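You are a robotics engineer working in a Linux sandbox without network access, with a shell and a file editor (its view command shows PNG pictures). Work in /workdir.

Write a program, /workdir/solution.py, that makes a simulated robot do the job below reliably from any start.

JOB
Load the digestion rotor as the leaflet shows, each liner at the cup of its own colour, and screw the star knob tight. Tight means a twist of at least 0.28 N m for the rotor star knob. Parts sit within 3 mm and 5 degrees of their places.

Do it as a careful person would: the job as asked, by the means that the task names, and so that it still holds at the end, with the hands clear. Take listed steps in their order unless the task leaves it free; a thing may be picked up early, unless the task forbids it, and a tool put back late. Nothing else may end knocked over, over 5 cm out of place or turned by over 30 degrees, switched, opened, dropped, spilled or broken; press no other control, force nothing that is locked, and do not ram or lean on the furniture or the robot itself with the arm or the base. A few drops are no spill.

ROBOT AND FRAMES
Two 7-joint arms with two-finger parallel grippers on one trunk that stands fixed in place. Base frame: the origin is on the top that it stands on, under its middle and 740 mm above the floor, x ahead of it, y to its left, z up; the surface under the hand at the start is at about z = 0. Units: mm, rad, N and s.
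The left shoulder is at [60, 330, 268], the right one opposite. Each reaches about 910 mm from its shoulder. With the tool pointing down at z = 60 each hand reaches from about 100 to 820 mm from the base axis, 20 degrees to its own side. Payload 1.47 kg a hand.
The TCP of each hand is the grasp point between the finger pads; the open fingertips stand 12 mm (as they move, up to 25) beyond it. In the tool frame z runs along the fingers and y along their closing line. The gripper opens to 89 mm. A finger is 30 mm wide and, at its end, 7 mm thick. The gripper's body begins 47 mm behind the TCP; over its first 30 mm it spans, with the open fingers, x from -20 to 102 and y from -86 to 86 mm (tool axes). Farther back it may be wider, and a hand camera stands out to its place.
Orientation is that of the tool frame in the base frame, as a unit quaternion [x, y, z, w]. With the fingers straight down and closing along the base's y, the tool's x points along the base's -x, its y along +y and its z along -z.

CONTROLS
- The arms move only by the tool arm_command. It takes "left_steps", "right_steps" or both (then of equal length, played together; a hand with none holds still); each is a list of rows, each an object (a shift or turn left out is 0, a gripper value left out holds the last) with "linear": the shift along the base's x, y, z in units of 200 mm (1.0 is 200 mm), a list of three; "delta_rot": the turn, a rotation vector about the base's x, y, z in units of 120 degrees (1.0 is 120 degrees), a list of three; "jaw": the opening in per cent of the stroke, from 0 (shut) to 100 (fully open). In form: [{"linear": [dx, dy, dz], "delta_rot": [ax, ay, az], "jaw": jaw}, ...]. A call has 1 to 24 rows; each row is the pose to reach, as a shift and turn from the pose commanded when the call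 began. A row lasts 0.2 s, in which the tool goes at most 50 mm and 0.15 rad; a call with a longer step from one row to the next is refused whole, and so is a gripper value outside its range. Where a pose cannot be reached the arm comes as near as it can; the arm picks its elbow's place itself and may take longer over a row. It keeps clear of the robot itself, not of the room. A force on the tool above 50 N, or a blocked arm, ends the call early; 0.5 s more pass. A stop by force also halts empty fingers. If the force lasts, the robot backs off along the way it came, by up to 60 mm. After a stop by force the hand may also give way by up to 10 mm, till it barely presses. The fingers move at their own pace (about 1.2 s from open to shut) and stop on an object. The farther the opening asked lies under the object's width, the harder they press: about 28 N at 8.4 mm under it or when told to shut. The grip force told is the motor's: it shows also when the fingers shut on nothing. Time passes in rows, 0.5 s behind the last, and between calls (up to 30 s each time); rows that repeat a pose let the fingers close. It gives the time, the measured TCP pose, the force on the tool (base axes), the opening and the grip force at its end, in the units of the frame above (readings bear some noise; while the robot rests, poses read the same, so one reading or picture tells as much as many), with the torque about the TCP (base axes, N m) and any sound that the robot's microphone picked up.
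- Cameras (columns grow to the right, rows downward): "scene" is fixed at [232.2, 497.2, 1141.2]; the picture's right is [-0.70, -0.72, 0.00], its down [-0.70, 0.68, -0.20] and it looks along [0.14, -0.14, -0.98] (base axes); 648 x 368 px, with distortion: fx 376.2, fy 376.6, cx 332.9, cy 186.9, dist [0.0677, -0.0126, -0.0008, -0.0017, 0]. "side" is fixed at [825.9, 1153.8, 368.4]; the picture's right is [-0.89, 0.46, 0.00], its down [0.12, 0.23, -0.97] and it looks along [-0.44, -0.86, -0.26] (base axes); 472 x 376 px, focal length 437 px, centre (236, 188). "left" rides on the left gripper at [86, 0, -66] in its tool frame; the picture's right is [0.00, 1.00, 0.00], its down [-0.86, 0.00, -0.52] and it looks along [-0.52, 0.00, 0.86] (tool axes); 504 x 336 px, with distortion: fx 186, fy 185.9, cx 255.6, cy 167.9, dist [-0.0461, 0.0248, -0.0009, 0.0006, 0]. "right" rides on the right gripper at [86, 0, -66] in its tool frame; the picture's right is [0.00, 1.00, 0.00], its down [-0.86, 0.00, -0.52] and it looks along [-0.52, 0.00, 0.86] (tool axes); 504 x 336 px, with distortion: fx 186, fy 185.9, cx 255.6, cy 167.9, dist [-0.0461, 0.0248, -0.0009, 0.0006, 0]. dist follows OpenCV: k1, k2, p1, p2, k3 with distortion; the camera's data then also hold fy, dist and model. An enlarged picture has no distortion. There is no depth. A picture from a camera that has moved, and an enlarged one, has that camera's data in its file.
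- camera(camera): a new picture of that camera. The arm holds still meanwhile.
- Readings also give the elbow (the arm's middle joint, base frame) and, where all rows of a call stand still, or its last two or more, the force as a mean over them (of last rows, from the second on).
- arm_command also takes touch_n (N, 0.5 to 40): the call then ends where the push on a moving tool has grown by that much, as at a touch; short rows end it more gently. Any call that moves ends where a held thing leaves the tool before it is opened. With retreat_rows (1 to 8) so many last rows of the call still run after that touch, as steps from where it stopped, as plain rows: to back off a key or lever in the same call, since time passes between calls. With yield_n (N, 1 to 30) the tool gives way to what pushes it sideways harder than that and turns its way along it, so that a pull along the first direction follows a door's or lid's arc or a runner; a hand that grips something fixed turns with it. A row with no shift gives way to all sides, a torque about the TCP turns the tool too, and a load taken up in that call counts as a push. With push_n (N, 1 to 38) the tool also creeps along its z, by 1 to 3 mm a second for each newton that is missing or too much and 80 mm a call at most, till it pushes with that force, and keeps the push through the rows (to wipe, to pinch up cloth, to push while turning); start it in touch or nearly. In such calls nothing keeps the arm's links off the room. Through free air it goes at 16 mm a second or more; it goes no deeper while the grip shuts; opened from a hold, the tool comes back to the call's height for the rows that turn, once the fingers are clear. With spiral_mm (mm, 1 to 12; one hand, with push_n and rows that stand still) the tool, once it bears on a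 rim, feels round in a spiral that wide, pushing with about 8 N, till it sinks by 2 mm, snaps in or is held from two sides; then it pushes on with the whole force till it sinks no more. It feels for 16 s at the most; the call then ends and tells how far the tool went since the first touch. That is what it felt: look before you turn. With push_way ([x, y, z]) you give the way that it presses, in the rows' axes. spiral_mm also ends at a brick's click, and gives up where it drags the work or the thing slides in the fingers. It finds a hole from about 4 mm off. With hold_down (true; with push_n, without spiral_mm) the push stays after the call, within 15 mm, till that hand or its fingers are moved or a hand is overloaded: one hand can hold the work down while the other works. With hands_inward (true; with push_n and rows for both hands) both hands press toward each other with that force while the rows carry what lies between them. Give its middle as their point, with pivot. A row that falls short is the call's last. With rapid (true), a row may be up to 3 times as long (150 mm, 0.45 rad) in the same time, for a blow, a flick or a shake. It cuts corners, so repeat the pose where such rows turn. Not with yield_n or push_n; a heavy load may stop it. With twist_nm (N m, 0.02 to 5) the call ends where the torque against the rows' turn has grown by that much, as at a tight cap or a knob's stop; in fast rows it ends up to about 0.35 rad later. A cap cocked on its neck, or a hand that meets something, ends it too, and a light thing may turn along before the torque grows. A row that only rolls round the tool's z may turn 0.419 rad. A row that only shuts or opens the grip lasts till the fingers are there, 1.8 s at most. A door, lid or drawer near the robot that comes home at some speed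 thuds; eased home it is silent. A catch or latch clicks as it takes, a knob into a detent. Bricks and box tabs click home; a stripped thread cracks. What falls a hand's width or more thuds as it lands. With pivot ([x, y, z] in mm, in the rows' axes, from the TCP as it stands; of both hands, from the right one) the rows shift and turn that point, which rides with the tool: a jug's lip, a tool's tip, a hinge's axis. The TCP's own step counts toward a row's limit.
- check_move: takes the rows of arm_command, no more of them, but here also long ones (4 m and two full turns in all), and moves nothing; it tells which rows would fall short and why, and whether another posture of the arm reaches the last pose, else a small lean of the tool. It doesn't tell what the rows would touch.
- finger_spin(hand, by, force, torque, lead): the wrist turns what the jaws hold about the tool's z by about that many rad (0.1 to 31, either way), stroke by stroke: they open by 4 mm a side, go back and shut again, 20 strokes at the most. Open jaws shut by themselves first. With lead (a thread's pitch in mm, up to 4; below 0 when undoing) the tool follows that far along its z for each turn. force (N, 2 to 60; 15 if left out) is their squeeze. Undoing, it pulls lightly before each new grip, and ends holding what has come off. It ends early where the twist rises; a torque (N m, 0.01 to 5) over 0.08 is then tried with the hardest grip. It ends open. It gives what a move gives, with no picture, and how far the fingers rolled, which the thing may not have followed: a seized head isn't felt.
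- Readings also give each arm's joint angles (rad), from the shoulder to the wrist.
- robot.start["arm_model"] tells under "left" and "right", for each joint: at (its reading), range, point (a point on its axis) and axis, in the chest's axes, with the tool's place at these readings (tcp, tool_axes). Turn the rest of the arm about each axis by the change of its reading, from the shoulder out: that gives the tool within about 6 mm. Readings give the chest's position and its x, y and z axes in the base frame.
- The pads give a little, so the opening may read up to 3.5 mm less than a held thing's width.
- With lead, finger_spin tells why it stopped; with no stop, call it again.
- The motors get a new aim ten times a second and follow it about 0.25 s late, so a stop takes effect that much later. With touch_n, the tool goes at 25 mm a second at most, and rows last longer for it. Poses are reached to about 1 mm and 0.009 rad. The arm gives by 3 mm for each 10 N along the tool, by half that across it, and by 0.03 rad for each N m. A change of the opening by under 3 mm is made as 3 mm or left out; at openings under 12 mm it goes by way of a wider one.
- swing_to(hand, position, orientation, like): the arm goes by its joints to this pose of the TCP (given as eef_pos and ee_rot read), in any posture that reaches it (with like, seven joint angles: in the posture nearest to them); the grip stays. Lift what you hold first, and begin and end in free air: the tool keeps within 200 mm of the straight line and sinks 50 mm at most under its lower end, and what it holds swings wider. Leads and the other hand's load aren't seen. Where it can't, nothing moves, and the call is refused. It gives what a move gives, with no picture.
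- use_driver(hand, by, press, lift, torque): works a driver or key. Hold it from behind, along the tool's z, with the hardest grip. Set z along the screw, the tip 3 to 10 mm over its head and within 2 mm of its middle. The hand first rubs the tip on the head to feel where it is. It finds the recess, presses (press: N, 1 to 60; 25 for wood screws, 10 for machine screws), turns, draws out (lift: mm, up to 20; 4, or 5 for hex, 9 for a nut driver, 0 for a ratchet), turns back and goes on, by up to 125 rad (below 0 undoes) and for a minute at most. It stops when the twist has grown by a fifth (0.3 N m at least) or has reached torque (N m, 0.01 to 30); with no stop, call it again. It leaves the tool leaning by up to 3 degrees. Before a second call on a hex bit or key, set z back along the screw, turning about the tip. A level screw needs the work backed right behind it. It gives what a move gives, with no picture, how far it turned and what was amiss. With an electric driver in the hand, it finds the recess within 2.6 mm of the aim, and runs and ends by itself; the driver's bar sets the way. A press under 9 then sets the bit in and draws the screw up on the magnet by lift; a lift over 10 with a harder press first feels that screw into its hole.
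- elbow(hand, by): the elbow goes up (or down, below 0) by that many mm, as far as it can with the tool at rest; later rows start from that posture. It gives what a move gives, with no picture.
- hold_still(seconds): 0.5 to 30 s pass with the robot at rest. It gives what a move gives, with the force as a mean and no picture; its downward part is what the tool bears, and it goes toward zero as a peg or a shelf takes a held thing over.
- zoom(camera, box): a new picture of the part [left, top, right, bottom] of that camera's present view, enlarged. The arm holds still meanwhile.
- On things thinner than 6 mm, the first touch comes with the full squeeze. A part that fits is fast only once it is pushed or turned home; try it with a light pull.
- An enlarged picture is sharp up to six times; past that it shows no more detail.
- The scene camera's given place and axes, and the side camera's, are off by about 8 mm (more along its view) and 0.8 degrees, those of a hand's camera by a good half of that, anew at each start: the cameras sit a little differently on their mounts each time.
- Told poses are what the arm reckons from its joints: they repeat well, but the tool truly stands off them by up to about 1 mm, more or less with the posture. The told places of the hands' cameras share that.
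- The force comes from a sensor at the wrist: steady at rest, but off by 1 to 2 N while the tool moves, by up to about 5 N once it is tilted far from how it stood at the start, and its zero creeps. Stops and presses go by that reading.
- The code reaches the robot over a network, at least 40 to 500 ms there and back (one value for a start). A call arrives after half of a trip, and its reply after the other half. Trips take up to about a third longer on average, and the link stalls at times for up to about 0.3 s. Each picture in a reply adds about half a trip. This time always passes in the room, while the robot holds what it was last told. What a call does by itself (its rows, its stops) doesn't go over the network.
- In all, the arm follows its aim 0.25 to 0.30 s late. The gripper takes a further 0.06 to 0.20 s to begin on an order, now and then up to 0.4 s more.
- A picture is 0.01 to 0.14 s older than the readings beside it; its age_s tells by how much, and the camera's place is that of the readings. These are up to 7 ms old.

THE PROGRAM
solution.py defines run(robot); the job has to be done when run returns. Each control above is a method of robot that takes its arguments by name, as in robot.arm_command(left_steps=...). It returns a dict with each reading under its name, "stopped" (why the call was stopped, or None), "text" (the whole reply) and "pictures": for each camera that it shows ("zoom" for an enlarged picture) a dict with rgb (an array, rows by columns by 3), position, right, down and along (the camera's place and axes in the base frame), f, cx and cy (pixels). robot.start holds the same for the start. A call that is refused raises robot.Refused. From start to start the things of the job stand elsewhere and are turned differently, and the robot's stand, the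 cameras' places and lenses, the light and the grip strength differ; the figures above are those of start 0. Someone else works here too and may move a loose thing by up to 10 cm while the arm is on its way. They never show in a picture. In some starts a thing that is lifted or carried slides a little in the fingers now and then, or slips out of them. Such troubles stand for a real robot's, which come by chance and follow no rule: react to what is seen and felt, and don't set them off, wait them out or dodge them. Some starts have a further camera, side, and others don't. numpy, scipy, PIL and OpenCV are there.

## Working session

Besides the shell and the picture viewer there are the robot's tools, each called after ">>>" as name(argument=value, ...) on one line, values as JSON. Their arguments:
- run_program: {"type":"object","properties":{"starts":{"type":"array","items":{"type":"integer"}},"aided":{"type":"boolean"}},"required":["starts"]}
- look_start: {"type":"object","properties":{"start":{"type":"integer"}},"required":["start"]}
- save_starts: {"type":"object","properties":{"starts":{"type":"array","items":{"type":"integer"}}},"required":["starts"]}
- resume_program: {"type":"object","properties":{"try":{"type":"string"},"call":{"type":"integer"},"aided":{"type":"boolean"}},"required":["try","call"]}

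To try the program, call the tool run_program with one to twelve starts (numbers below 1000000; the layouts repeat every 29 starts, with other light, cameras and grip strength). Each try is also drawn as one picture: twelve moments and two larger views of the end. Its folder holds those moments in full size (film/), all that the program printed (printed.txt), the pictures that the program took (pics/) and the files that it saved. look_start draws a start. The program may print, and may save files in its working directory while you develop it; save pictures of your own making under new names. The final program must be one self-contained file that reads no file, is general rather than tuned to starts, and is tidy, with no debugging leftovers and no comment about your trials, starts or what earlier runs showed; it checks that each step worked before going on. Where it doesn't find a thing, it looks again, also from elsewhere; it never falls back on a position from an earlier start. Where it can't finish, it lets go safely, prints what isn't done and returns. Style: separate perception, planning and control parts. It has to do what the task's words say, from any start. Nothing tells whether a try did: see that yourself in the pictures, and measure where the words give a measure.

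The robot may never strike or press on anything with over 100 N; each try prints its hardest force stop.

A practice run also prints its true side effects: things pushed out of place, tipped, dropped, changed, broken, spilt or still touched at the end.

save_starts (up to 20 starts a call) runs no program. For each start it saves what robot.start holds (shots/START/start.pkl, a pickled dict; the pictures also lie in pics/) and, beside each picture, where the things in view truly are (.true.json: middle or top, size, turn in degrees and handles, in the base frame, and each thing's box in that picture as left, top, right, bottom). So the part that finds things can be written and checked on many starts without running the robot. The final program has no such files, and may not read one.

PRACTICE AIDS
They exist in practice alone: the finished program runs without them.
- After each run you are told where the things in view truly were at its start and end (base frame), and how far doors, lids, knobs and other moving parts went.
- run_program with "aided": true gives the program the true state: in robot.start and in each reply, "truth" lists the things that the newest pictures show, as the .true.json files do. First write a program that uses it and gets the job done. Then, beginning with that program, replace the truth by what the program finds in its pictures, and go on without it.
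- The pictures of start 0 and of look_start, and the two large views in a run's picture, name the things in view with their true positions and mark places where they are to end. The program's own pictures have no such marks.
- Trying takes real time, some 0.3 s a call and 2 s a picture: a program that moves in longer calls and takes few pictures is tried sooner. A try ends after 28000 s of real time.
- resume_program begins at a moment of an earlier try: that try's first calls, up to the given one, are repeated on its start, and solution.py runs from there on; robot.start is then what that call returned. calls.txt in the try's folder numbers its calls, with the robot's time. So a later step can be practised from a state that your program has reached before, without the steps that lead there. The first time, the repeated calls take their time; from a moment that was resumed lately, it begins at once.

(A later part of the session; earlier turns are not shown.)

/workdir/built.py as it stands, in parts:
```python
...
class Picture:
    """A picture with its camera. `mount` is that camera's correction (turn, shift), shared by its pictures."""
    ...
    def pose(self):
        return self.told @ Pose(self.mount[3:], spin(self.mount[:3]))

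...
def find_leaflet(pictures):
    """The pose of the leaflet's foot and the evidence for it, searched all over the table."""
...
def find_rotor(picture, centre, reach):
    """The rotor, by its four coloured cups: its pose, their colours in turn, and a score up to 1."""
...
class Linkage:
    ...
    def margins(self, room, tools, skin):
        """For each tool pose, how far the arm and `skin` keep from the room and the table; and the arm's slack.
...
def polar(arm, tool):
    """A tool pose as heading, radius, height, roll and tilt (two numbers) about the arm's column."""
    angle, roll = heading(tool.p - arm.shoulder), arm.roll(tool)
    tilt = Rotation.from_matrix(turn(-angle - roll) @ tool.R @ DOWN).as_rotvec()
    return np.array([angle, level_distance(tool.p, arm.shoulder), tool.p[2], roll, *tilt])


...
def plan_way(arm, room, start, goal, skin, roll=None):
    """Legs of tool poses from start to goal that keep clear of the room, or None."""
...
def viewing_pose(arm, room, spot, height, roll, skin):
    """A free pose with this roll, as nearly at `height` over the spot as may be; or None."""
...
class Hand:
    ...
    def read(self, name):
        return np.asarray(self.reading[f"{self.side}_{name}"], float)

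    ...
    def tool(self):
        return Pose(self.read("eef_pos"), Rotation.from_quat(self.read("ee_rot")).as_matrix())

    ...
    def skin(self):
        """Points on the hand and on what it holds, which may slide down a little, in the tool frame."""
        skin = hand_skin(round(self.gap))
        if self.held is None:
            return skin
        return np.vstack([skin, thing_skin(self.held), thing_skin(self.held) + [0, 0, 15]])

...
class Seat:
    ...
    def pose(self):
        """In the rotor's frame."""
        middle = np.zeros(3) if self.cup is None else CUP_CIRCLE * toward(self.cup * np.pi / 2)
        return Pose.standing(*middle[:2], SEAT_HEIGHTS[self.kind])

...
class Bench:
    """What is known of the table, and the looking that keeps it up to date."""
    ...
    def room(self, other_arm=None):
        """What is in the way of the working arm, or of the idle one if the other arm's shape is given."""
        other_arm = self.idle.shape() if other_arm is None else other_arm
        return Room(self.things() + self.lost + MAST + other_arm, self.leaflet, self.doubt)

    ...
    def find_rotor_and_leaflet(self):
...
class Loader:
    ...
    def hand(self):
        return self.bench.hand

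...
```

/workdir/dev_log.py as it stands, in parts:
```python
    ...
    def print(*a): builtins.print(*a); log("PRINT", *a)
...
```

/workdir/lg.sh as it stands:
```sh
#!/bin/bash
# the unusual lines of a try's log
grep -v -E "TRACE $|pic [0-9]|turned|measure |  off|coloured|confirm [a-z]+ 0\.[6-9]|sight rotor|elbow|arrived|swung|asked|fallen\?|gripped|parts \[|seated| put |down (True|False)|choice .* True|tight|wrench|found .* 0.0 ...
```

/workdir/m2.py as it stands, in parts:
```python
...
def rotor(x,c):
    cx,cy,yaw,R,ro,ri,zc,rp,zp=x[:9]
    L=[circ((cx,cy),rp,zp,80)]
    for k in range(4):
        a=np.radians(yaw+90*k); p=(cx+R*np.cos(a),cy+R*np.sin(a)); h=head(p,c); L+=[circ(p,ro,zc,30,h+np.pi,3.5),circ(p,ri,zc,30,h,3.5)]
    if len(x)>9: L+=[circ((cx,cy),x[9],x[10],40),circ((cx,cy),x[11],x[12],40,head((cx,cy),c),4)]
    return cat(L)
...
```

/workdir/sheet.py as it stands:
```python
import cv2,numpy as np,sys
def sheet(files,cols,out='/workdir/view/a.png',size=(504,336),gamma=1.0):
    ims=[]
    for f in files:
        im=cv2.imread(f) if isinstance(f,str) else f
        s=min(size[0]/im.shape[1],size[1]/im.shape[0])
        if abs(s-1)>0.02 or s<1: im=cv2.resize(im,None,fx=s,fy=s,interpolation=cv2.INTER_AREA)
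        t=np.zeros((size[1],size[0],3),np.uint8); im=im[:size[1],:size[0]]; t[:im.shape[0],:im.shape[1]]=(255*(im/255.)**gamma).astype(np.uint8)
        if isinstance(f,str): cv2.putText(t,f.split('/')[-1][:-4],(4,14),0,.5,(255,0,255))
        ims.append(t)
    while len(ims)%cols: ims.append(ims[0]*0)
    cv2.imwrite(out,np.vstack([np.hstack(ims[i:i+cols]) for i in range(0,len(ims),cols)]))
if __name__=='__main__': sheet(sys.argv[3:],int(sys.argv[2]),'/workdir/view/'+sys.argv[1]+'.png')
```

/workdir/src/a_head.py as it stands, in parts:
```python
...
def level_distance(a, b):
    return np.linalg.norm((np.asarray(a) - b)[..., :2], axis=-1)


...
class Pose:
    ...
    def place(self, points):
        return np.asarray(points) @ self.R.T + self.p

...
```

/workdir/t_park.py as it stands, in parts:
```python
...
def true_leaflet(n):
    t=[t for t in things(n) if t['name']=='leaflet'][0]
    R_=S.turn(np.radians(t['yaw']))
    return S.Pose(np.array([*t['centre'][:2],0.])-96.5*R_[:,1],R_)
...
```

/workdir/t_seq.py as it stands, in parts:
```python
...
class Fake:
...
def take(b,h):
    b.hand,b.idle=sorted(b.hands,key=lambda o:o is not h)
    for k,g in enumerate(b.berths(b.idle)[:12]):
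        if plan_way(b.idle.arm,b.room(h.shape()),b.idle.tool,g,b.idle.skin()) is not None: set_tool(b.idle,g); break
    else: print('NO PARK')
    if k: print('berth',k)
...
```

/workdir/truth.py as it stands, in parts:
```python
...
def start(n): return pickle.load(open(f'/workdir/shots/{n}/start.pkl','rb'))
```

```bash
cd /workdir && cat src/b_perception.py
```

```text
# ======================================================================================
# Perception
# ======================================================================================

class Picture:
    """A picture with its camera. `mount` is that camera's correction (turn, shift), shared by its pictures."""

    def __init__(self, shot, mount=None):
        self.rgb = shot["rgb"]
        self.size = np.array(self.rgb.shape[1::-1])
        self.mount = np.zeros(6) if mount is None else mount
        u, _, v = np.linalg.svd(np.column_stack([shot["right"], shot["down"], shot["along"]]))
        self.told = Pose(np.asarray(shot["position"], float), u @ v)
        self.focal = np.array([shot["f"], shot.get("fy", shot["f"])])
        self.centre = np.array([shot["cx"], shot["cy"]]) - 0.5
        self.dist = shot.get("dist")
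        self._maps = {}

    @property
    def pose(self):
        return self.told @ Pose(self.mount[3:], spin(self.mount[:3]))

    def project(self, points):
        """Pixel places of points; what lies behind or far beside the camera lands outside the picture."""
        pose = self.pose
        local = (points - pose.p) @ pose.R
        ray = local[..., :2] / np.maximum(local[..., 2:], 1e-3)
        if self.dist is not None:
            k1, k2, p1, p2, k3 = self.dist
            x, y = ray[..., 0], ray[..., 1]
            r2 = np.minimum(x * x + y * y, 3.0)
            gain = 1 + r2 * (k1 + r2 * (k2 + r2 * k3))
            ray = np.stack([x * gain + 2 * p1 * x * y + p2 * (r2 + 2 * x * x),
                            y * gain + 2 * p2 * x * y + p1 * (r2 + 2 * y * y)], axis=-1)
        return np.clip(ray * self.focal + self.centre, -3e4, 3e4)

    def inside(self, pixels, border=1.0):
        return np.all((pixels >= border) & (pixels <= self.size - 1 - border), axis=-1)

    def scale(self, point):
        """Pixels per mm at a point."""
        pose = self.pose
        return self.focal[0] / max((point - pose.p) @ pose.R[:, 2], 1.0)

    def smooth(self, sigma):
        """The picture, blurred by about sigma pixels, on a logarithmic scale."""
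        key = "smooth", round(np.log2(max(sigma, 0.7)) * 2)
        if key not in self._maps:
            blurred = cv2.GaussianBlur(self.rgb.astype(np.float32), (0, 0), 2 ** (key[1] / 2))
            self._maps[key] = np.log(blurred + 20)
        return self._maps[key]

    def edge_directions(self, sigma):
        """Per pixel, cosine and sine of twice the edge normal's angle, fading where there is only grain."""
        key = "edges", round(np.log2(max(sigma, 0.7)) * 2)
        if key not in self._maps:
            image = self.smooth(sigma)
            gx, gy = cv2.Scharr(image, -1, 1, 0) / 32, cv2.Scharr(image, -1, 0, 1) / 32
            xx, yy, xy = (gx * gx).sum(2), (gy * gy).sum(2), (gx * gy).sum(2)
            grain = max(6 * np.quantile((xx + yy)[::4, ::4], 0.35), (0.02 / 2 ** (key[1] / 2)) ** 2)
            self._maps[key] = np.dstack([xx - yy, 2 * xy]) / (xx + yy + grain)[..., None]
        return self._maps[key]

    def colour(self, points):
        """The median colour at these points, or None if most of them are out of view."""
        pixels = self.project(points)
        seen = self.inside(pixels)
        return np.median(sample(self.rgb, pixels[seen]), axis=0) if seen.mean() >= 0.5 else None


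def sample(image, pixels):
    """Interpolated values of an image at pixel places of any shape; 0 outside."""
    flat = pixels.reshape(-1, 2).astype(np.float32)
    padded = np.concatenate([flat, np.zeros((512 - len(flat) % 512, 2), np.float32)]).reshape(-1, 512, 2)
    values = cv2.remap(image, padded, None, cv2.INTER_LINEAR)
    return values.reshape(-1, *image.shape[2:])[:len(flat)].reshape(pixels.shape[:-1] + image.shape[2:])


def hue_and_saturation(rgb):
    hsv = cv2.cvtColor(np.asarray(rgb, np.float32).reshape(1, -1, 3) / 255, cv2.COLOR_RGB2HSV)
    hsv = hsv.reshape(np.shape(rgb))
    return hsv[..., 0], hsv[..., 1]


def hue_gaps(hue):
    """How far a hue lies from each of the four marking colours, in degrees."""
    return np.abs(wrap(np.asarray(hue)[..., None] - np.array(list(HUES.values())), 360.0))


# ---- The leaflet and the rotor, from afar ---------------------------------------------

LEAFLET_STEP = 12.0
LEAFLET_PRINT = (  # the dark patches of its face: across, up, half width, half height, darkness
    (-150, 172, 43, 24, 1.0), (-150, 205, 8, 25, 0.7), (-52, 170, 42, 22, 0.4), (-52, 205, 33, 26, 0.8),
    (50, 170, 40, 22, 0.4), (50, 205, 30, 26, 0.35), (152, 170, 37, 22, 0.4), (152, 205, 28, 26, 0.25),
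    (-152, 42, 37, 30, 0.4), (-152, 88, 30, 14, 0.9), (-52, 22, 52, 16, 0.45), (-52, 76, 19, 15, 1.2),
    (52, 48, 46, 28, 1.0), (52, 85, 36, 34, 1.0), (152, 68, 45, 45, 1.1), (-70, 288, 135, 11, 0.5),
    (-17, 128, 12, 10, 1.0))


def leaflet_pattern():
    """Sample places across and up the leaflet's face, and how light it is at each."""
    across = np.arange(-LEAFLET_WIDTH / 2, LEAFLET_WIDTH / 2 - 1, LEAFLET_STEP) + LEAFLET_STEP / 2
    up = np.arange(0, LEAFLET_LENGTH - 1, LEAFLET_STEP) + LEAFLET_STEP / 2
    light = np.zeros((len(up), len(across)))
    for u, v, half_u, half_v, darkness in LEAFLET_PRINT:
        reach = np.hypot((across[None] - u) / (half_u + 3), (up[:, None] - v) / (half_v + 3))
        light = np.minimum(light, -darkness * np.clip((1.15 - reach) / 0.4, 0, 1))
    return across, up, light


def leaflet_face(pose, across, up):
    """Points on the face of a leaflet whose x runs along its foot and whose y points to the wall."""
    slope = np.array([0.0, np.sin(LEAFLET_LEAN), np.cos(LEAFLET_LEAN)])
    return pose.place(up[:, None, None] * slope + across[None, :, None] * np.array([1.0, 0.0, 0.0]))


def leaflet_likeness(pictures, points, patterns, windows):
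    """Evidence for each pattern (a column, with its window) in each set of face points (a row)."""
    total = 0.0
    for picture in pictures:
        pixels = picture.project(points)
        seen = picture.inside(pixels).astype(np.float32)
        sigma = 4 * picture.focal[0] / max(picture.pose.p[2] - 100, 200)
        light = sample(picture.smooth(sigma)[..., 1].copy(), pixels) * seen
        count = np.maximum(seen @ windows, 1.0)
        light_sum, pattern_sum = light @ windows, seen @ patterns
        joint = light @ patterns - light_sum * pattern_sum / count
        light_spread = light ** 2 @ windows - light_sum ** 2 / count + count * 0.01
        pattern_spread = seen @ patterns ** 2 - pattern_sum ** 2 / count + 1.0
        total = total + np.maximum(joint, 0) ** 2 / (light_spread * pattern_spread) * count / windows.sum(0)
    return total


def refine_leaflet(pictures, guess):
    across, up, light = leaflet_pattern()
    pattern = light.reshape(-1, 1)

    def moved(x):
        return Pose(guess.p + [x[0], x[1], 0], turn(x[2] / 200) @ guess.R)

    def cost(x):
        points = leaflet_face(moved(x), across, up).reshape(1, -1, 3)
        return -leaflet_likeness(pictures, points, pattern, np.ones_like(pattern)).item()

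    best = minimize(cost, np.zeros(3), method="Nelder-Mead",
                    options={"initial_simplex": np.vstack([np.zeros(3), 8 * np.eye(3)]), "xatol": 0.5, "fatol": 1e-3})
    return moved(best.x), -best.fun


def find_leaflet(pictures):
    """The pose of the leaflet's foot and the evidence for it, searched all over the table."""
    across, up, light = leaflet_pattern()
    strip = np.arange(-900, 901, LEAFLET_STEP)
    shifts = len(strip) - len(across) + 1
    patterns, windows = np.zeros((2, len(up), len(strip), shifts), np.float32)
    for i in range(shifts):
        patterns[:, i:i + len(across), i], windows[:, i:i + len(across), i] = light, 1
    patterns, windows = patterns.reshape(-1, shifts), windows.reshape(-1, shifts)
    distances = np.arange(100, 850, 18.0)
    found = []
    for yaw in np.radians(np.arange(-180, 1, 6.0)):
        feet = [Pose(distance * turn(yaw)[:, 1], turn(yaw)) for distance in distances]
        points = np.array([leaflet_face(foot, strip, up).reshape(-1, 3) for foot in feet], np.float32)
        evidence = leaflet_likeness(pictures, points, patterns, windows)
        i, j = np.unravel_index(evidence.argmax(), evidence.shape)
        found.append((evidence[i, j], feet[i].shifted((strip[j] - across[0]) * feet[i].R[:, 0])))
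    found.sort(key=lambda item: -item[0])
    return max((refine_leaflet(pictures, pose) for _, pose in found[:4]), key=lambda item: item[1])


def table_grid(centre, reach, step, height):
    axis = np.arange(-reach, reach + step / 2, step)
    x, y = np.meshgrid(centre[0] + axis, centre[1] + axis)
    return np.dstack([x, y, np.full_like(x, height)])


def ring_kernel(step, *rings):
    """A filter that adds up the weighted means over rings, each given as (inner, outer, weight)."""
    half = int(max(ring[1] for ring in rings) / step) + 1
    radius = np.hypot(*np.mgrid[-half:half + 1, -half:half + 1]) * step
    kernel = np.zeros_like(radius)
    for inner, outer, weight in rings:
        cover = np.clip(np.minimum(radius - inner if inner else step, outer - radius) / step + 0.5, 0, 1)
        kernel += weight * cover / cover.sum()
    return kernel.astype(np.float32)


def find_rotor(picture, centre, reach):
    """The rotor, by its four coloured cups: its pose, their colours in turn, and a score up to 1."""
    step = 3.0 if reach > 150 else 1.5
    grid = table_grid(centre, reach + PLATE_RADIUS, step, CUP_TOP - 4)
    hue, saturation = hue_and_saturation(sample(picture.rgb, picture.project(grid)))
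    members = np.clip((saturation[..., None] - 0.22) / 0.2, 0, 1) * np.clip(2 - hue_gaps(hue) / [12, 10, 30, 20], 0, 1)
    kernel = ring_kernel(step, (CUP_INNER - 1, CUP_OUTER, 1.0), (0, 9, -0.5), (36, 42, -1.0))
    rings = cv2.filter2D(members.astype(np.float32), -1, kernel)
    any_ring = np.maximum(rings.max(2), 0)
    best = (-1.0,)
    for yaw in np.radians(np.arange(0, 90, step)):
        offsets = np.rint(CUP_CIRCLE / step * toward(yaw + np.arange(4) * np.pi / 2)[:, :2]).astype(int)
        total = sum(np.roll(any_ring, (-dy, -dx), (0, 1)) for dx, dy in offsets)
        row, column = np.unravel_index(total.argmax(), total.shape)
        if total[row, column] > best[0]:
            best = total[row, column], yaw, row, column, offsets
    _, yaw, row, column, offsets = best
    match = rings[(row + offsets[:, 1]) % len(rings), (column + offsets[:, 0]) % len(rings)]
    cups, colours = linear_sum_assignment(-match)
    pose = Pose.standing(*grid[row, column, :2], yaw=yaw)
    return pose, [list(HUES)[i] for i in colours], match[cups, colours].mean()
```

```bash
cd /workdir && cat > t_153.py <<'E'
from t_seq import *
n=153
s=start(n)
pics=[Picture(s["pictures"][k]) for k in ("scene","left","right")]
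L,ev=find_leaflet(pics); print('leaflet',L.p,np.degrees(L.yaw),ev); T=true_leaflet(n); print('true',T.p,np.degrees(T.yaw))
c=L.place([0,-150,0])
for p in pics: 
    r=find_rotor(p,c,450); print(r[0].p,r[1],r[2])
b=Bench(Fake(n)); b.find_rotor_and_leaflet()
b.hands.sort(key=lambda hand: level_distance(hand.arm.shoulder, b.rotor.pose.p))
take(b,b.hands[0]); h=b.hand
print(h.side,h.tool.p,polar(h.arm,h.tool),h.read('joint angles'),h.arm.margins(b.room(),[h.tool],h.skin()))
for height in (265,310):
  for roll in (-2.2,-.75,.75,2.2):
    g=viewing_pose(h.arm,b.room(),b.rotor.pose.p,height,roll,h.skin())
    print(height,roll,None if g is None else (g.p,plan_way(h.arm,b.room(),h.tool,g,h.skin(),-h.arm.sense*h.read('joint angles')[6]) is not None))
E
python3 t_153.py
```

```text
leaflet [484.94  75.33   0.  ] -134.09903879557413 0.8691124852192036
true [482.42  67.81   0.  ] -133.0
[346.92 224.41   0.  ] ['blue', 'red', 'yellow', 'green'] 0.6753168
[349.92 209.41   0.  ] ['blue', 'red', 'yellow', 'green'] 0.82113737
[343.92 206.41   0.  ] ['blue', 'red', 'yellow', 'green'] 0.6540395
left [398.3 376.5 303.5] [  0.14 341.58 303.5    3.01   0.     0.    -0.  ] [ 1.14 -0.89 -0.85  2.22 -0.63  1.59 -2.65] (array([185.06]), array([-121.01]))
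265 -2.2 (array([349.92, 209.41, 265.  ]), False)
265 -0.75 (array([349.92, 209.41, 265.  ]), False)
265 0.75 (array([349.92, 209.41, 265.  ]), False)
265 2.2 (array([349.92, 209.41, 265.  ]), False)
310 -2.2 (array([349.92, 209.41, 310.  ]), False)
310 -0.75 (array([349.92, 209.41, 310.  ]), False)
310 0.75 (array([349.92, 209.41, 310.  ]), False)
310 2.2 (array([349.92, 209.41, 310.  ]), False)
```

```bash
cd /workdir && ./lg.sh runs/045_start152 200 | tail -70 | head -60; echo; ./lg.sh runs/045_start161 200 | tail -30
```

```text
 15 calibration left [2.82 0.42 2.02] [-5.3  -1.37 -1.87] 0.19 [0.90 0.90 0.93 0.89]
257 pick lid None [452.7 357.8   0. ] moved [ 0.3  -0.01  0.  ] 0.90 [  0.07 393.69  39.98  -0.07   0.     0.    -0.  ]
358     [call 358 arm_command] stopped in row 6 (left hand): the held thing left the tool; the commanded pose is now the measured one 
358 PRINT knob: a move was stopped: stopped in row 6 (left hand): the held thing left the tool; the commanded pose is now the measured one
358 lost at [164.54  96.64 242.67] 32.00
365 found knob [269.21 -32.11  10.5 ] 0.00 0.66 None True True 
380 confirm knob 0.29 [ 0.3  -1.67  0.04] 1.00
380 PRINT knob: the part is no longer where it was
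390 confirm knob 0.30 [ 1.54 -0.3  -0.  ] 1.00
390 PRINT knob: the part is no longer where it was
400 confirm knob 0.32 [ 0.3  -0.8   0.02] 1.00
400 PRINT knob: the part is no longer where it was
410 confirm knob 0.40 [-1.66 -3.13  0.03] 1.00
412 confirm knob 0.24 [-3.77 -3.29 -0.03] 1.00
412 PRINT knob: the part is no longer where it was
422 confirm knob 0.29 [ 0.2   0.72 -0.05] 1.00
422 PRINT knob: the part is no longer where it was
433 confirm knob 0.30 [-4.31  0.26 -0.01] 1.00
433 PRINT knob: the part is no longer where it was
444 confirm knob 0.33 [ 3.22  2.73 -0.12] 1.00
444 PRINT knob: the part is no longer where it was
454 confirm knob 0.32 [ 0.08 -1.99  0.04] 1.00
454 PRINT knob: the part is no longer where it was
464 confirm knob 0.34 [ 1.38 -0.37 -0.03] 1.00
464 PRINT knob: the part is no longer where it was

 12 calibration left [ 2.3  -3.94 -2.25] [-1.45  2.99  5.8 ] 0.18 [0.93 0.91 0.92 0.88]
233 confirm lid 0.05 [0.5 0.  0. ] 1.00
233 PRINT lid at the yellow cup: the part is no longer where it was
236 gone lid [296.87 -17.1    0.  ] 0.07
237 found lid [258.57  20.46  13.87] 0.00 0.91 None True True 
317     [call 317 arm_command] stopped in row 4 (left hand): the held thing left the tool; the commanded pose is now the measured one 
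317 PRINT lid at the blue cup: a move was stopped: stopped in row 4 (left hand): the held thing left the tool; the commanded pose is now the measured one
317 lost at [219.51 355.07 114.79] 7.70
324 found lid [197.88 286.23  16.31] 135.84 0.64 None True True 0.00
331 review fallen lid [199.49 284.59  15.27] [ 1.61 -1.64 -1.05] 123.81 0.72
335 review fallen lid [198.39 284.08  14.09] [-1.1  -0.51 -1.18] 123.91 0.79
```

```bash
cd /workdir && cat src/c_outline.py
```

```text
# ---- Outlines, and their fit to a picture ---------------------------------------------

def flanks(radius, bottom, top, count, eye):
    """Points and tangents along the two silhouette lines of an upright cylinder."""
    aside = np.arccos(min(radius / max(np.hypot(eye[0], eye[1]), 1e-6), 1.0))
    feet = radius * toward(heading(eye) + np.array([aside, -aside]))
    points = (feet[:, None] + np.linspace(bottom, top, count)[:, None] * UP).reshape(-1, 3)
    return points, np.tile(UP, (len(points), 1))


def lobes(radius, depth, z, count):
    """Points and tangents round a five-lobed outline."""
    angles = np.arange(count) * 2 * np.pi / count
    radii = (radius + depth * np.cos(5 * angles))[:, None]
    tangents = radii * toward(angles + np.pi / 2) - 5 * depth * np.sin(5 * angles)[:, None] * toward(angles)
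    return radii * toward(angles) + z * UP, tangents / np.linalg.norm(tangents, axis=1, keepdims=True)


RIMS = {SLEEVE: ((20.0, 84, 50), (17.5, 84, 50), (20.0, 0, 36), (17.5, 0, 36)),   # radius, height, points
        LINER: ((16.0, 104, 46), (13.6, 104, 46), (16.0, 100.4, 24), (16.0, 85.4, 30), (15.6, 0, 36)),
        LID: ((17.6, 13, 50), (18.0, 8.5, 40), (9.0, 13, 32), (7.5, 28, 26), (11.3, 0, 36), (12.6, 8, 20))}
FLANKS = {SLEEVE: ((20.0, 4, 80),),   # radius, bottom, top
          LINER: ((16.0, 6, 99),),
          LID: ((9.0, 14, 25), (12.6, 2.5, 7), (18.0, 9, 12))}


def edges_of(kind, eye):
    """The edges of a thing in its own frame, hidden ones included, for a camera at `eye`."""
    quarters = np.arange(4) * np.pi / 2

    def endwise(z):
        return abs(unit(eye - z * UP)[2])

    if kind in RIMS:
        spacing = (1.5 if kind is LID else 3.0) * (1 + 1.3 * endwise(kind.height / 2) ** 2)
        rims = [arc(radius, z, int(count * min(0.15 + 1.6 * endwise(z), 0.35 + 0.65 * endwise(z))))
                for radius, z, count in RIMS[kind]]
        return rims + [flanks(radius, bottom, top, int((top - bottom) / spacing) + 2, eye)
                       for radius, bottom, top in FLANKS[kind]]
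    if kind is CROSS:
        rings = [(angle, CUP_CIRCLE * toward(angle)) for angle in quarters]
        return ([arc(24.0, 30, 48), arc(5.4, 30, 24)] + [arc(9.7, 10, 16, centre) for _, centre in rings]
                + [arc(19.0, 10, 20, centre, angle, 4.6) for angle, centre in rings])
    if kind is KNOB:
        top = [lobes(20.2, 1.7, 21.3, 80), lobes(4.9, 0.4, 21.3, 25)]
        below = [lobes(20.2, 1.7, 7, 80), arc(10.0, 0, 30), flanks(20.2, 8, 20, 8, eye)]
        return top if unit(eye)[2] > 0.5 else top + below
    cups = [(centre, heading(eye - centre)) for centre in CUP_CIRCLE * toward(quarters)]
    return ([arc(PLATE_RADIUS, PLATE_TOP, 60), arc(PLATE_RADIUS, 0, 20, middle=heading(eye), span=2.0),
             arc(SPINDLE_TIP, SPINDLE_TOP, 24)]
            + [arc(CUP_OUTER, PLATE_TOP, 16, centre, facing, 2.6) for centre, facing in cups]
            + [arc(CUP_OUTER, CUP_TOP, 24, centre, facing + np.pi, 3.5) for centre, facing in cups]
            + [arc(CUP_INNER, CUP_TOP, 24, centre, facing, 3.5) for centre, facing in cups])


def hidden(points, eye, things, shrink=0.8):
    """Which points lie behind one of the things, seen from `eye`."""
    blocked = np.zeros(len(points), bool)
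    for thing in things:
        back = thing.pose.inverse()
        start = back.place(points)
        ray = back.place(eye) - start
        rise = np.where(np.abs(ray[:, 2]) < 1e-6, 1e-6, ray[:, 2])
        for x, y, radius, bottom, top in thing.kind.solids:
            ends = (np.array([[bottom + shrink], [top - shrink]]) - start[:, 2]) / rise
            first, last = np.maximum(ends.min(0), 0), np.minimum(ends.max(0), 1)
            offset = start[:, :2] - [x, y]
            nearest = np.clip(-(offset * ray[:, :2]).sum(1) / ((ray[:, :2] ** 2).sum(1) + 1e-9), first, last)
            off_axis = np.linalg.norm(offset + nearest[:, None] * ray[:, :2], axis=1)
            blocked |= (first < last) & (off_axis < radius - shrink)
    return blocked


def outline(picture, thing, others):
    """The edge points and tangents of a thing that the camera can see, in the thing's frame."""
    eye = picture.pose.p
    points, tangents = map(np.vstack, zip(*edges_of(thing.kind, thing.pose.inverse().place(eye))))
    visible = ~hidden(thing.pose.place(points), eye, [thing, *others])
    return points[visible], tangents[visible]


def edge_normals(picture, pose, points, tangents):
    pixels = picture.project(pose.place(points))
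    along = picture.project(pose.place(points + 0.2 * tangents)) - pixels
    along /= np.linalg.norm(along, axis=1, keepdims=True) + 1e-9
    return pixels, np.column_stack([-along[:, 1], along[:, 0]])


def edge_scores(picture, pose, points, tangents, shifts, step):
    """How well the picture's edges follow the given ones, up to 1, for each shift of these."""
    _, normals = edge_normals(picture, pose, points, tangents)
    doubled = np.column_stack([normals[:, 0] ** 2 - normals[:, 1] ** 2, 2 * normals[:, 0] * normals[:, 1]])
    directions = picture.edge_directions(0.5 * step * picture.scale(pose.place(points.mean(0))))
    found = sample(directions, picture.project(pose.place(points)[None] + shifts[:, None]))
    return (found * doubled).sum(2).mean(1)


def outline_scores(picture, thing, others, shifts, step):
    points, tangents = outline(picture, thing, others)
    if len(points) < 20:
        return np.zeros(len(shifts))
    return edge_scores(picture, thing.pose, points, tangents, shifts, step)


def slide_to_fit(picture, thing, others, reach, step, turns=(np.eye(3),), axes=np.eye(3)[:2]):
    """The best place of a thing among shifts along two axes and turns about its middle."""
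    steps = np.arange(-round(reach / step), round(reach / step) + 1) * step
    shifts = np.array(list(itertools.product(steps, steps))) @ axes
    best = replace(thing, score=-1.0)
    for turned in map(thing.turned, turns):
        scores = outline_scores(picture, turned, others, shifts, step)
        if scores.max() > best.score:
            best = replace(turned.shifted(shifts[scores.argmax()]), score=float(scores.max()))
    return best


def settle(picture, thing, others, reach, any_yaw=False):
    """The place of a thing with known height and tilt to about half a mm, from a guess within `reach`."""
    yaws = np.arange(0, thing.kind.period, 0.08) if any_yaw else np.linspace(-0.1, 0.1, 5)
    for step in (3.0, 1.5, 0.5)[int(reach < 10):]:
        turns = [turn(yaw) for yaw in (yaws if thing.kind.period or thing.toppled else [0])]
        thing = slide_to_fit(picture, thing, others, reach, step, turns)
        reach, yaws = step, np.linspace(-0.06, 0.06, 7)
    return thing


def settle_at_any_depth(picture, thing, others, reach, depth):
    """Like settle, for a camera whose distance from the thing is in doubt by `depth`."""
    ray = unit(thing.pose.p - picture.pose.p)
    return best_scoring(settle(picture, thing.shifted(shift * ray), others, reach)
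                        for shift in np.arange(-depth, depth + 1, 3.0))


def nearest_edges(picture, thing, others, width):
    """Outline points, each with the strongest edge within `width` mm of it, its normal, and pixels per mm."""
    points, tangents = outline(picture, thing, others)
    pixels, normals = edge_normals(picture, thing.pose, points, tangents)
    scale = picture.scale(thing.middle)
    half = max(round(width * scale), 2) + 1
    across = np.arange(-half, half + 0.1, 0.5)
    profiles = sample(picture.smooth(0.8), pixels[:, None] + across[None, :, None] * normals[:, None])
    slopes = np.linalg.norm(profiles[:, 2:] - profiles[:, :-2], axis=2)
    peak, rows = slopes[:, 1:-1].argmax(1) + 1, np.arange(len(points))
    before, at, after = slopes[rows, peak - 1], slopes[rows, peak], slopes[rows, peak + 1]
    offsets = across[peak + 1] + 0.25 * (before - after) / np.minimum(before - 2 * at + after, -1e-9)
    good = picture.inside(pixels, half + 1) & (at >= before) & (at >= after) & (at > 0.025)
    return points[good], (pixels + offsets[:, None] * normals)[good], normals[good], scale


def robust_solve(residuals, x, slack, softness, rounds):
    """Gauss-Newton steps on residuals in mm with outliers played down; x is drawn to 0 by its slack."""
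    for _ in range(rounds):
        r = residuals(x)
        if len(r) < 12:
            break
        jacobian = np.column_stack([(residuals(x + delta) - r) / 1e-4 for delta in 1e-4 * np.eye(len(x))])
        weights = 3.0 / (1 + (r / softness) ** 2)
        weighted = jacobian.T * weights
        x = x - np.linalg.solve(weighted @ jacobian + np.diag(slack ** -2), weighted @ r + x / slack ** 2)
    return x


ON_TABLE = np.array([1e-4, 1e-4, 0.3, 20.0, 20.0, 1e-3])   # how far a pose may turn and shift, in its own axes
STANDING = np.array([1e-4, 1e-4, 0.3, 20.0, 20.0, 0.5])
LEANING = np.array([0.02, 0.02, 0.3, 20.0, 20.0, 1.0])
UPRIGHT = np.array([1e-4, 1e-4, 0.3, 20.0, 20.0, 20.0])
SLIDING = np.array([0.01, 0.01, 0.1, 0.2, 20.0, 20.0])
HELD = np.array([0.03, 0.03, 0.3, 20.0, 20.0, 20.0])
FREE = np.array([0.3, 0.3, 0.3, 20.0, 20.0, 20.0])
MOUNT_SLACK = np.array([0.01, 0.01, 0.01, 5.0, 5.0, 10.0])
POSTURE_SLACK = 0.3


def nudged(pose, x):
    return pose @ Pose(x[3:6], spin(x[:3]))


def fit_pose(picture, thing, others, slack, frame=None):
    """The pose of a thing to a fraction of a pixel, from a guess within a mm.

    The slack is given in `frame`, or else in the thing's own.
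    """
    x, frame = np.zeros(6), frame or thing.pose
    within = frame.inverse() @ thing.pose
    slack = slack if thing.kind.period else slack * [1, 1, 1e-3, 1, 1, 1]
    for width in (1.2, 0.8, 0.5, 0.4):
        guess = replace(thing, pose=nudged(frame, x) @ within)
        points, edges, normals, scale = nearest_edges(picture, guess, others, width)

        def residuals(x):
            return ((picture.project((nudged(frame, x) @ within).place(points)) - edges) * normals).sum(1) / scale

        x = robust_solve(residuals, x, slack, max(width / 3, 0.4 / scale), 2)
    thing = replace(thing, pose=nudged(frame, x) @ within)
    return replace(thing, score=float(outline_scores(picture, thing, others, np.zeros((1, 3)), 0.5)[0]))


def fit_mount(sightings, first, riders):
    """Corrects a camera's mount from pictures of one standing thing, each with the thing as it appears in it.

    `riders` are the things on it, in its frame.
    Returns the thing where it truly stands, and the median misfit of its edges in mm.
    """
    pictures = [picture for picture, _ in sightings]
    mount = pictures[0].mount
    matches = [nearest_edges(picture, thing, carried(thing.pose, riders), 0.8) for picture, thing in sightings]
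    slack = np.concatenate([ON_TABLE, MOUNT_SLACK, np.full(3 * len(pictures), POSTURE_SLACK)])
    x = np.zeros(len(slack))

    def poses(x):
        mount[:] = x[6:12]
        return [nudged(first.pose, x).shifted(shift) for shift in x[12:].reshape(-1, 3)]

    def residuals(x):
        return np.concatenate([((picture.project(pose.place(points)) - edges) * normals).sum(1) / scale
                               for picture, pose, (points, edges, normals, scale) in zip(pictures, poses(x), matches)])

    for softness in (20.0, 2.0, 0.5):
        x = robust_solve(residuals, x, slack, softness, 2)
    for width in (0.8, 0.5):
        matches = [nearest_edges(picture, replace(first, pose=pose), carried(pose, riders), width)
                   for picture, pose in zip(pictures, poses(x))]
        x = robust_solve(residuals, x, slack, width / 3, 2)
    misfit = float(np.median(np.abs(residuals(x))))
    return replace(first, pose=nudged(first.pose, x)), misfit


def find_loaded_rotor(picture, rotor, riders, colours):
    """The rotor with these things on it, which may have been shifted and turned since it was last seen."""
    found = settle(picture, rotor, carried(rotor.pose, riders), 15.0)
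    if found.score > 0.45:
        return found
    found = best_scoring([found, settle(picture, rotor, carried(rotor.pose, riders), 120.0, any_yaw=True)])
    votes = np.zeros(4)
    for cup, centre in enumerate(CUP_CIRCLE * toward(np.arange(4) * np.pi / 2)):
        points = found.pose.place(arc((CUP_OUTER + CUP_INNER) / 2, CUP_TOP, 36, centre)[0])
        points = points[~hidden(points, picture.pose.p, carried(found.pose, riders))]
        hue, saturation = hue_and_saturation(sample(picture.rgb, picture.project(np.vstack([points, found.top]))))
        for colour in hue_gaps(hue[saturation > 0.4]).argmin(1):
            votes[(cup - colours.index(list(HUES)[colour])) % 4] += 1
    return replace(found, pose=found.pose @ Pose.standing(0, 0, yaw=votes.argmax() * np.pi / 2))


def find_held(picture, part, tool, others):
    """A held part. It may have slid down between the pads since it was last seen or, more seldom, have turned there."""
    closing = tool.R[:, 1]
    sideways = unit(np.cross(closing, UP))
    pads = Pose(tool.p, np.column_stack([sideways, closing, np.cross(sideways, closing)]))
    expected = max(len(outline(picture, part, others)[0]), 1)

    def slid(part, reach, step):
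        drops, sides = np.arange(-reach, reach + 0.1, step), np.arange(-1.5, 1.6, step)
        shifts = np.array(list(itertools.product([0.0], sides, drops))) @ pads.R.T
        return part.shifted(shifts[outline_scores(picture, part, others, shifts, step).argmax()])

    def merit(found):
        """The score, marked down for a pose that shows fewer edges and so is easier to fit."""
        return 0.35 + (found.score - 0.35) * min(len(outline(picture, found, others)[0]) / expected, 1.0)

    best = fit_pose(picture, slid(part, 2.5, 0.5), others, SLIDING, pads)
    if best.score < 0.8:
        lower = [slid(slid(part.shifted(-drop * pads.R[:, 2]), 6.0, 1.5), 2.0, 0.5) for drop in (8, 20, 32)]
        best = max([best] + [fit_pose(picture, guess, others, SLIDING, pads) for guess in lower], key=merit)
    if best.score < 0.8:
        plane, twists = pads.R.T[[0, 2]], (-0.1, -0.05, 0.0, 0.05, 0.1) if part.kind is CROSS else (0.0,)
        turns = [spin(tilt * closing) @ turn(twist) for tilt in np.linspace(-0.32, 0.32, 13) for twist in twists]
        other = max((slide_to_fit(picture, part.shifted(-10 * UP), others, 18.0, 1.5, [turned], plane)
                     for turned in turns), key=merit)
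        other = max((slide_to_fit(picture, other, others, 2.5, 0.5, [spin(tilt * closing)], plane)
                     for tilt in np.linspace(-0.06, 0.06, 7)), key=merit)
        other = fit_pose(picture, other, others, HELD)
        if merit(other) > merit(best) + 0.07:
            best = other
    return best


def shown_share(picture, thing, others):
    """The share of a thing's outline that is in the picture and behind none of the others."""
    points = outline(picture, thing, others)[0]
    return picture.inside(picture.project(thing.pose.place(points))).sum() / max(len(outline(picture, thing, [])[0]), 1)


def see_through(picture, part, things):
    """How well edges of these things show where the part would hide them, up to 1; if they do, it isn't there."""
    shifts, best = table_grid((0, 0), 1.5, 0.5, 0.0).reshape(-1, 3), 0.0
    for thing in things:
        points, tangents = outline(picture, thing, [other for other in things if other is not thing])
        places = thing.pose.place(points)
        behind = hidden(places, picture.pose.p, [part]) & picture.inside(picture.project(places))
        if behind.sum() >= 16:
            best = max(best, edge_scores(picture, thing.pose, points[behind], tangents[behind], shifts, 0.5).max())
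    return best


# ---- Finding the loose parts ----------------------------------------------------------

DARK_MIDDLES = {  # each part shows a dark disc in a lighter ring: height, disc radius, ring radii, least contrast
    SLEEVE: (84, 15, 17.5, 21, 0.15), LINER: (104, 11, 13.5, 16.5, 0.1), LID: (19, 7, 12.5, 17, 0.2),
    KNOB: (18, 16, 26, 32, 0.25), CROSS: (8, 36, 78, 92, 0.1)}


def band_colour(picture, liner, others):
    """The colour of a liner's band, or None where the picture doesn't show it."""
    eye = picture.pose.p
    near = heading(liner.pose.inverse().place(eye))
    points = liner.pose.place(np.vstack([arc(16.0, z, 7, middle=near, span=1.2)[0] for z in (90, 93, 96)]))
    points = points[~hidden(points, eye, [liner, *others])]
    rgb = picture.colour(points) if len(points) > 10 else None
    if rgb is None:
        return None
    hue, saturation = hue_and_saturation(rgb)
    gaps = hue_gaps(hue)
    return list(HUES)[gaps.argmin()] if saturation > 0.38 and gaps.min() < 25 else None


SURFACES = {  # rings (radius, height) on a part, by their colour
    SLEEVE: {"brown": ((20, 8), (20, 30), (20, 54), (20, 76), (18.7, 0), (18.7, 84))},
    LINER: {"white": ((16, 8), (16, 30), (16, 54), (16, 78), (8, 0)), "band": ((16, 90), (16, 96))},
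    LID: {"white": ((15, 8), (15, 13), (18, 10.5), (12.5, 3), (7, 0)), "black": ((9, 19), (9, 24), (4, 28))},
    KNOB: {"black": ((14, 7), (14, 21), (6, 0), (21.5, 14))},
    CROSS: {"blue": ((15, 30), (15, 0), (24, 20))}}


def surface_match(picture, thing):
    """The share of a part's surface that has the right colour, for the colour that does worst."""
    table = np.median(picture.rgb[::8, ::8].mean(2))
    shares = []
    for name, rings in SURFACES[thing.kind].items():
        points = thing.pose.place(np.vstack([arc(radius, z, 16)[0] for radius, z in rings]))
        facing = distance_to(thing, points + 2.4 * unit(points - picture.pose.p)) < -1.1
        pixels = picture.project(points[facing & ~hidden(points, picture.pose.p, [thing])])
        if picture.inside(pixels).sum() > 3:
            rgb = sample(picture.rgb, pixels[picture.inside(pixels)])
            (hue, saturation), light = hue_and_saturation(rgb), rgb.mean(1) / table
            right = {"brown": (12 < hue) & (hue < 44) & (saturation > 0.35),
                     "white": (saturation < 0.25) & (light > 0.85),
                     "band": (hue_gaps(hue) < [14, 9, 25, 20]).any(1) & (saturation > 0.38),
                     "black": light < 0.65,
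                     "blue": (170 < hue) & (hue < 250) & (saturation > 0.15) & (light < 0.9)}
            shares.append(right[name].mean())
    return min(shares, default=0.0)


def coloured_like(picture, thing):
    """Whether a thing's surfaces have the colours of its kind."""
    def shade(radius, z):
        rgb = picture.colour(thing.pose.place(arc(radius, z, 24)[0]))
        return (np.nan,) * 3 if rgb is None else (*hue_and_saturation(rgb), rgb.mean() + 5)

    if thing.toppled:
        return surface_match(picture, thing) > 0.5
    if thing.kind is SLEEVE:
        return any(12 < hue < 48 and saturation > 0.3 for hue, saturation, _ in (shade(18.7, 84), shade(15.0, 84)))
    if thing.kind is LINER:
        _, saturation, light = shade(14.8, 104)
        return saturation < 0.33 and light > 1.1 * shade(10.5, 104)[2] and light > 0.85 * shade(24, 104)[2]
    if thing.kind is LID:
        _, saturation, light = shade(15.0, 13)
        return saturation < 0.33 and light > 1.5 * shade(4.0, 28)[2] and light > 0.8 * shade(26, 0)[2]
    if thing.kind is KNOB:
        _, saturation, light = shade(12.0, 21)
        return saturation < 0.35 and 1.35 * light < shade(33, 10)[2]
    hue, saturation, light = shade(15.0, 30)
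    return 170 < hue < 250 and saturation > 0.1 and 1.15 * light < shade(85, 0)[2]


def find_parts(picture, kinds, centre, reach, others, could_stand):
    """Parts of these kinds that stand on the table round `centre`, best first."""
    step, found = 2.5, []
    light = picture.smooth(0.6 * picture.scale(np.array([centre[0], centre[1], 50.0]))).mean(2)
    for kind in kinds:
        height, disc, inner, outer, least = DARK_MIDDLES[kind]
        grid = table_grid(centre, reach + outer, step, height)
        pixels = picture.project(grid)
        contrast = cv2.filter2D(sample(light, np.clip(pixels, 0, picture.size - 1)), -1,
                                ring_kernel(step, (0, disc, -1.0), (inner, outer, 1.0)))
        peaks = (contrast == cv2.dilate(contrast, np.ones((9, 9)))) & (contrast > least) & picture.inside(pixels, 4)
        spots, strengths = grid[peaks], contrast[peaks]
        plausible = could_stand(spots * [1, 1, 0]) & ~hidden(spots, picture.pose.p, others)
        plausible &= level_distance(spots, centre) <= reach
        for spot in spots[plausible][np.argsort(-strengths[plausible])][:25]:
            part = Thing(kind, Pose.standing(spot[0], spot[1]))
            part = settle(picture, part, others, {CROSS: 21.0, KNOB: 7.5}.get(kind, 4.5), any_yaw=True)
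            if part.score > 0.2 and coloured_like(picture, part):
                found.append(part)
    found.sort(key=lambda part: -part.score)
    eye, distinct = picture.pose.p, []
    for part in found:
        if not hidden(part.pose.place([part.kind.height * 0.9 * UP]), eye, distinct, -3.0)[0]:
            distinct.append(replace(part, colour=band_colour(picture, part, others) if part.kind is LINER else None))
    return distinct


# ---- Finding parts that have fallen ---------------------------------------------------

RESTS = {  # how a part may lie on the table: tilt in degrees, height of its middle
    SLEEVE: ((90, 20), (90, 50)), LINER: ((90, 16), (90, 48)), LID: ((0, 26), (53, 17), (124, 14), (180, 14)),
    KNOB: ((0, 22), (90, 20), (180, 11)), CROSS: ((0, 22), (15, 30))}
PERCHES = tuple(itertools.product(range(0, 181, 30), (40, 90, 140, 185)))   # and on the rotor
TILE = 80.0


def tilted_turns(kind, tilt, step):
    """Orientations with this tilt, between which no point of a part moves by more than a few steps."""
    angle = 2.5 * step / np.hypot(kind.height / 2, kind.radius)
    azimuths = np.linspace(0, 2 * np.pi, int(2 * np.pi * np.sin(tilt) / angle) + 1, endpoint=False)
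    twists = np.arange(0, kind.period, angle) if kind is CROSS else [0.0]
    return [turn(azimuth) @ spin([0.0, tilt, 0.0]) @ turn(twist) for azimuth in azimuths for twist in twists]


def find_fallen(picture, kind, centre, reach, rests, could_lie):
    """Rough poses of a part that lies round `centre` in one of these ways, best first."""
    step = 4.0 if kind.long or kind is CROSS else 2.7
    shifts = table_grid((0, 0), TILE / 2 - step / 2, step, 0.0).reshape(-1, 3)
    tiles = table_grid(centre, TILE * (reach // TILE), TILE, 0.0).reshape(-1, 3)
    found = []
    for tile, (tilt, height) in itertools.product(tiles[level_distance(tiles, centre) <= reach], rests):
        middle = tile + height * UP
        free = shifts[picture.inside(picture.project(middle + shifts), 6) & could_lie(middle + shifts)]
        if len(free) == 0 or kind is SLEEVE and tilt > 90 or kind is CROSS and tilt > 60:
            continue
        for R in tilted_turns(kind, np.radians(tilt), step):
            part = Thing(kind, Pose(middle - R @ (kind.height / 2 * UP), R))
            scores = outline_scores(picture, part, [], free, step)
            found.append(replace(part.shifted(free[scores.argmax()]), score=float(scores.max())))
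    found.sort(key=lambda part: -part.score)
    found = [replace(part, score=part.score * surface_match(picture, part)) for part in found[:600]]
    hints = []
    for part in sorted(found, key=lambda part: -part.score):
        alike = [hint for hint in hints if np.linalg.norm(hint.middle - part.middle) < 25]
        if part.score > 0.17 and len(alike) < 2 and all(hint.pose.R[:, 2] @ part.pose.R[:, 2] < 0.85 for hint in alike):
            hints.append(part)
    return hints


def credit(part, others):
    """A part's score, less what it loses by reaching into the table or into other things."""
    skin = thing_skin(part)
    depth = max([4.0 - part.lowest] + [-distance_to(other, skin).min() for other in others])
    return part.score - 0.03 * max(depth - 7.0, 0.0)


def rested(part, eye):
    """The part where it would look much the same from `eye`, but rest on the table."""
    off_square = wrap(part.pose.tilt, np.pi / 2)
    if abs(off_square) < 0.3:
        part = part.turned(spin(-off_square * toward(heading(part.pose.R[:, 2]) + np.pi / 2))).facing(UP)
    ray = part.middle - eye
    return part.shifted(-part.lowest * ray / ray[2])


def settle_fallen(picture, part, others, reach):
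    """The pose of a part that may lie any way, on the table or on other things, from a rough guess."""
    eye, across = picture.pose.p, picture.pose.R.T[:2]
    for step in (4.0, 3.0, 2.0, 1.5, 1.0, 0.7):
        angle = step / np.hypot(part.kind.height / 2, part.kind.radius) * 1.5
        tilts = -angle, 0, angle
        twists = tilts if part.kind.period else (0,)
        turns = [spin(part.pose.R @ vector) for vector in itertools.product(tilts, tilts, twists)]
        guesses = [part.shifted(depth * unit(part.middle - eye)) for depth in (-5 * step, 0, 5 * step)]
        part = max((slide_to_fit(picture, guess, others, reach, step, turns, across) for guess in guesses),
                   key=lambda found: credit(found, others))
        reach = step
    free = fit_pose(picture, part, others, FREE)
    lying = settle(picture, rested(free, eye), others, 4.5)
    part = lying if credit(lying, others) > credit(free, others) - 0.07 else free
    return replace(part.facing(UP), score=credit(part, others))


def find_again(picture, part, others, reach):
    """A part that doesn't stand on the table: as it was last seen if that still fits well, or else nearby."""
    same = fit_pose(picture, settle(picture, part, others, 3.0), others, HELD)
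    same = replace(same, score=credit(same, others))
    return same if same.score > 0.65 else best_scoring([same, settle_fallen(picture, part, others, reach)])
```

```bash
cd /workdir && awk '$1>=358 && $1<=392' runs/045_start152/log.txt | cut -c1-170; ls runs/045_start152/d*.jpg | tail -32 | head -12; cat runs/045_start152/printed.txt | tail -20 | cut -c1-300
```

```text
358     [call 358 arm_command] stopped in row 6 (left hand): the held thing left the tool; the commanded pose is now the measured one 
358 TRACE 
358 PRINT knob: a move was stopped: stopped in row 6 (left hand): the held thing left the tool; the commanded pose is now the measured one
358 lost at [164.54  96.64 242.67] 32.00
362     [call 362 elbow] None 
362 arrived left [ 0.8  -0.8   0.23  2.42  0.17  1.51  2.  ]
364    pic 98
364 fallen? knob [268.15 -26.65  22.  ] 0.00 0.69
365    pic 99
365 found knob [269.21 -32.11  10.5 ] 0.00 0.66 None True True 
365 fallen? knob [246.55 175.55  20.  ] 90.00 0.61
365 fallen? knob [278.95 140.45  20.  ] 90.00 0.61
365 fallen? knob [281.65 143.15  20.  ] 90.00 0.59
366 arrived left [ 1.21 -0.77 -0.04  2.42 -0.03  1.5   0.78]
369     [call 369 elbow] None 
369 arrived left [ 1.53 -0.81 -0.25  2.42 -0.18  1.52 -0.53]
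372     [call 372 elbow] None 
372 arrived left [ 1.59 -0.82 -0.28  2.41 -0.21  1.53 -1.94]
373 choice left 8.76 True
375 arrived left [ 1.1  -0.06 -0.05  2.35 -0.    0.85  0.11]
376 pick knob None [272.85 -41.52   0.  ] moved [ 6.5  -5.78  0.  ] 0.68 [ -1.05 428.08  27.43   0.11   0.     0.    -0.  ]
380 confirm knob 0.29 [ 0.3  -1.67  0.04] 1.00
380    pic 100
380 TRACE 
380 PRINT knob: the part is no longer where it was
383 choice left 8.65 True
385 arrived left [ 1.06 -0.03 -0.01  2.32 -0.01  0.86 -0.52]
386 pick knob None [271.05 -43.56   0.  ] moved [-1.54 -2.18  0.  ] 0.67 [ -1.06 428.97  27.43  -0.5    0.     0.     0.  ]
390 confirm knob 0.30 [ 1.54 -0.3  -0.  ] 1.00
390    pic 101
390 TRACE 
390 PRINT knob: the part is no longer where it was
runs/045_start152/d078_measure.jpg
runs/045_start152/d079_held.jpg
runs/045_start152/d080_measure.jpg
runs/045_start152/d081_measure.jpg
runs/045_start152/d082_confirm.jpg
runs/045_start152/d083_confirm.jpg
runs/045_start152/d084_held.jpg
runs/045_start152/d085_measure.jpg
runs/045_start152/d086_held.jpg
runs/045_start152/d087_measure.jpg
runs/045_start152/d088_measure.jpg
runs/045_start152/d089_confirm.jpg
knob: a move was stopped: stopped in row 6 (left hand): the held thing left the tool; the commanded pose is now the measured one
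knob: the part is no longer where it was
knob: the part is no longer where it was
knob: the part is no longer where it was
knob: the part is no longer where it was
knob: the part is no longer where it was
knob: the part is no longer where it was
knob: the part is no longer where it was
knob: the part is no longer where it was
knob: the part is no longer where it was
Stopped because 10 tries at one step failed. Not done: knob, tightening the knob.
real 455 s, cpu 47 s, calls 473
```

```bash
cd /workdir && python3 sheet.py a 2 runs/045_start152/d099* runs/045_start152/d100* runs/045_start152/d101* runs/045_start152/d103*
```

```text
(no output)
```

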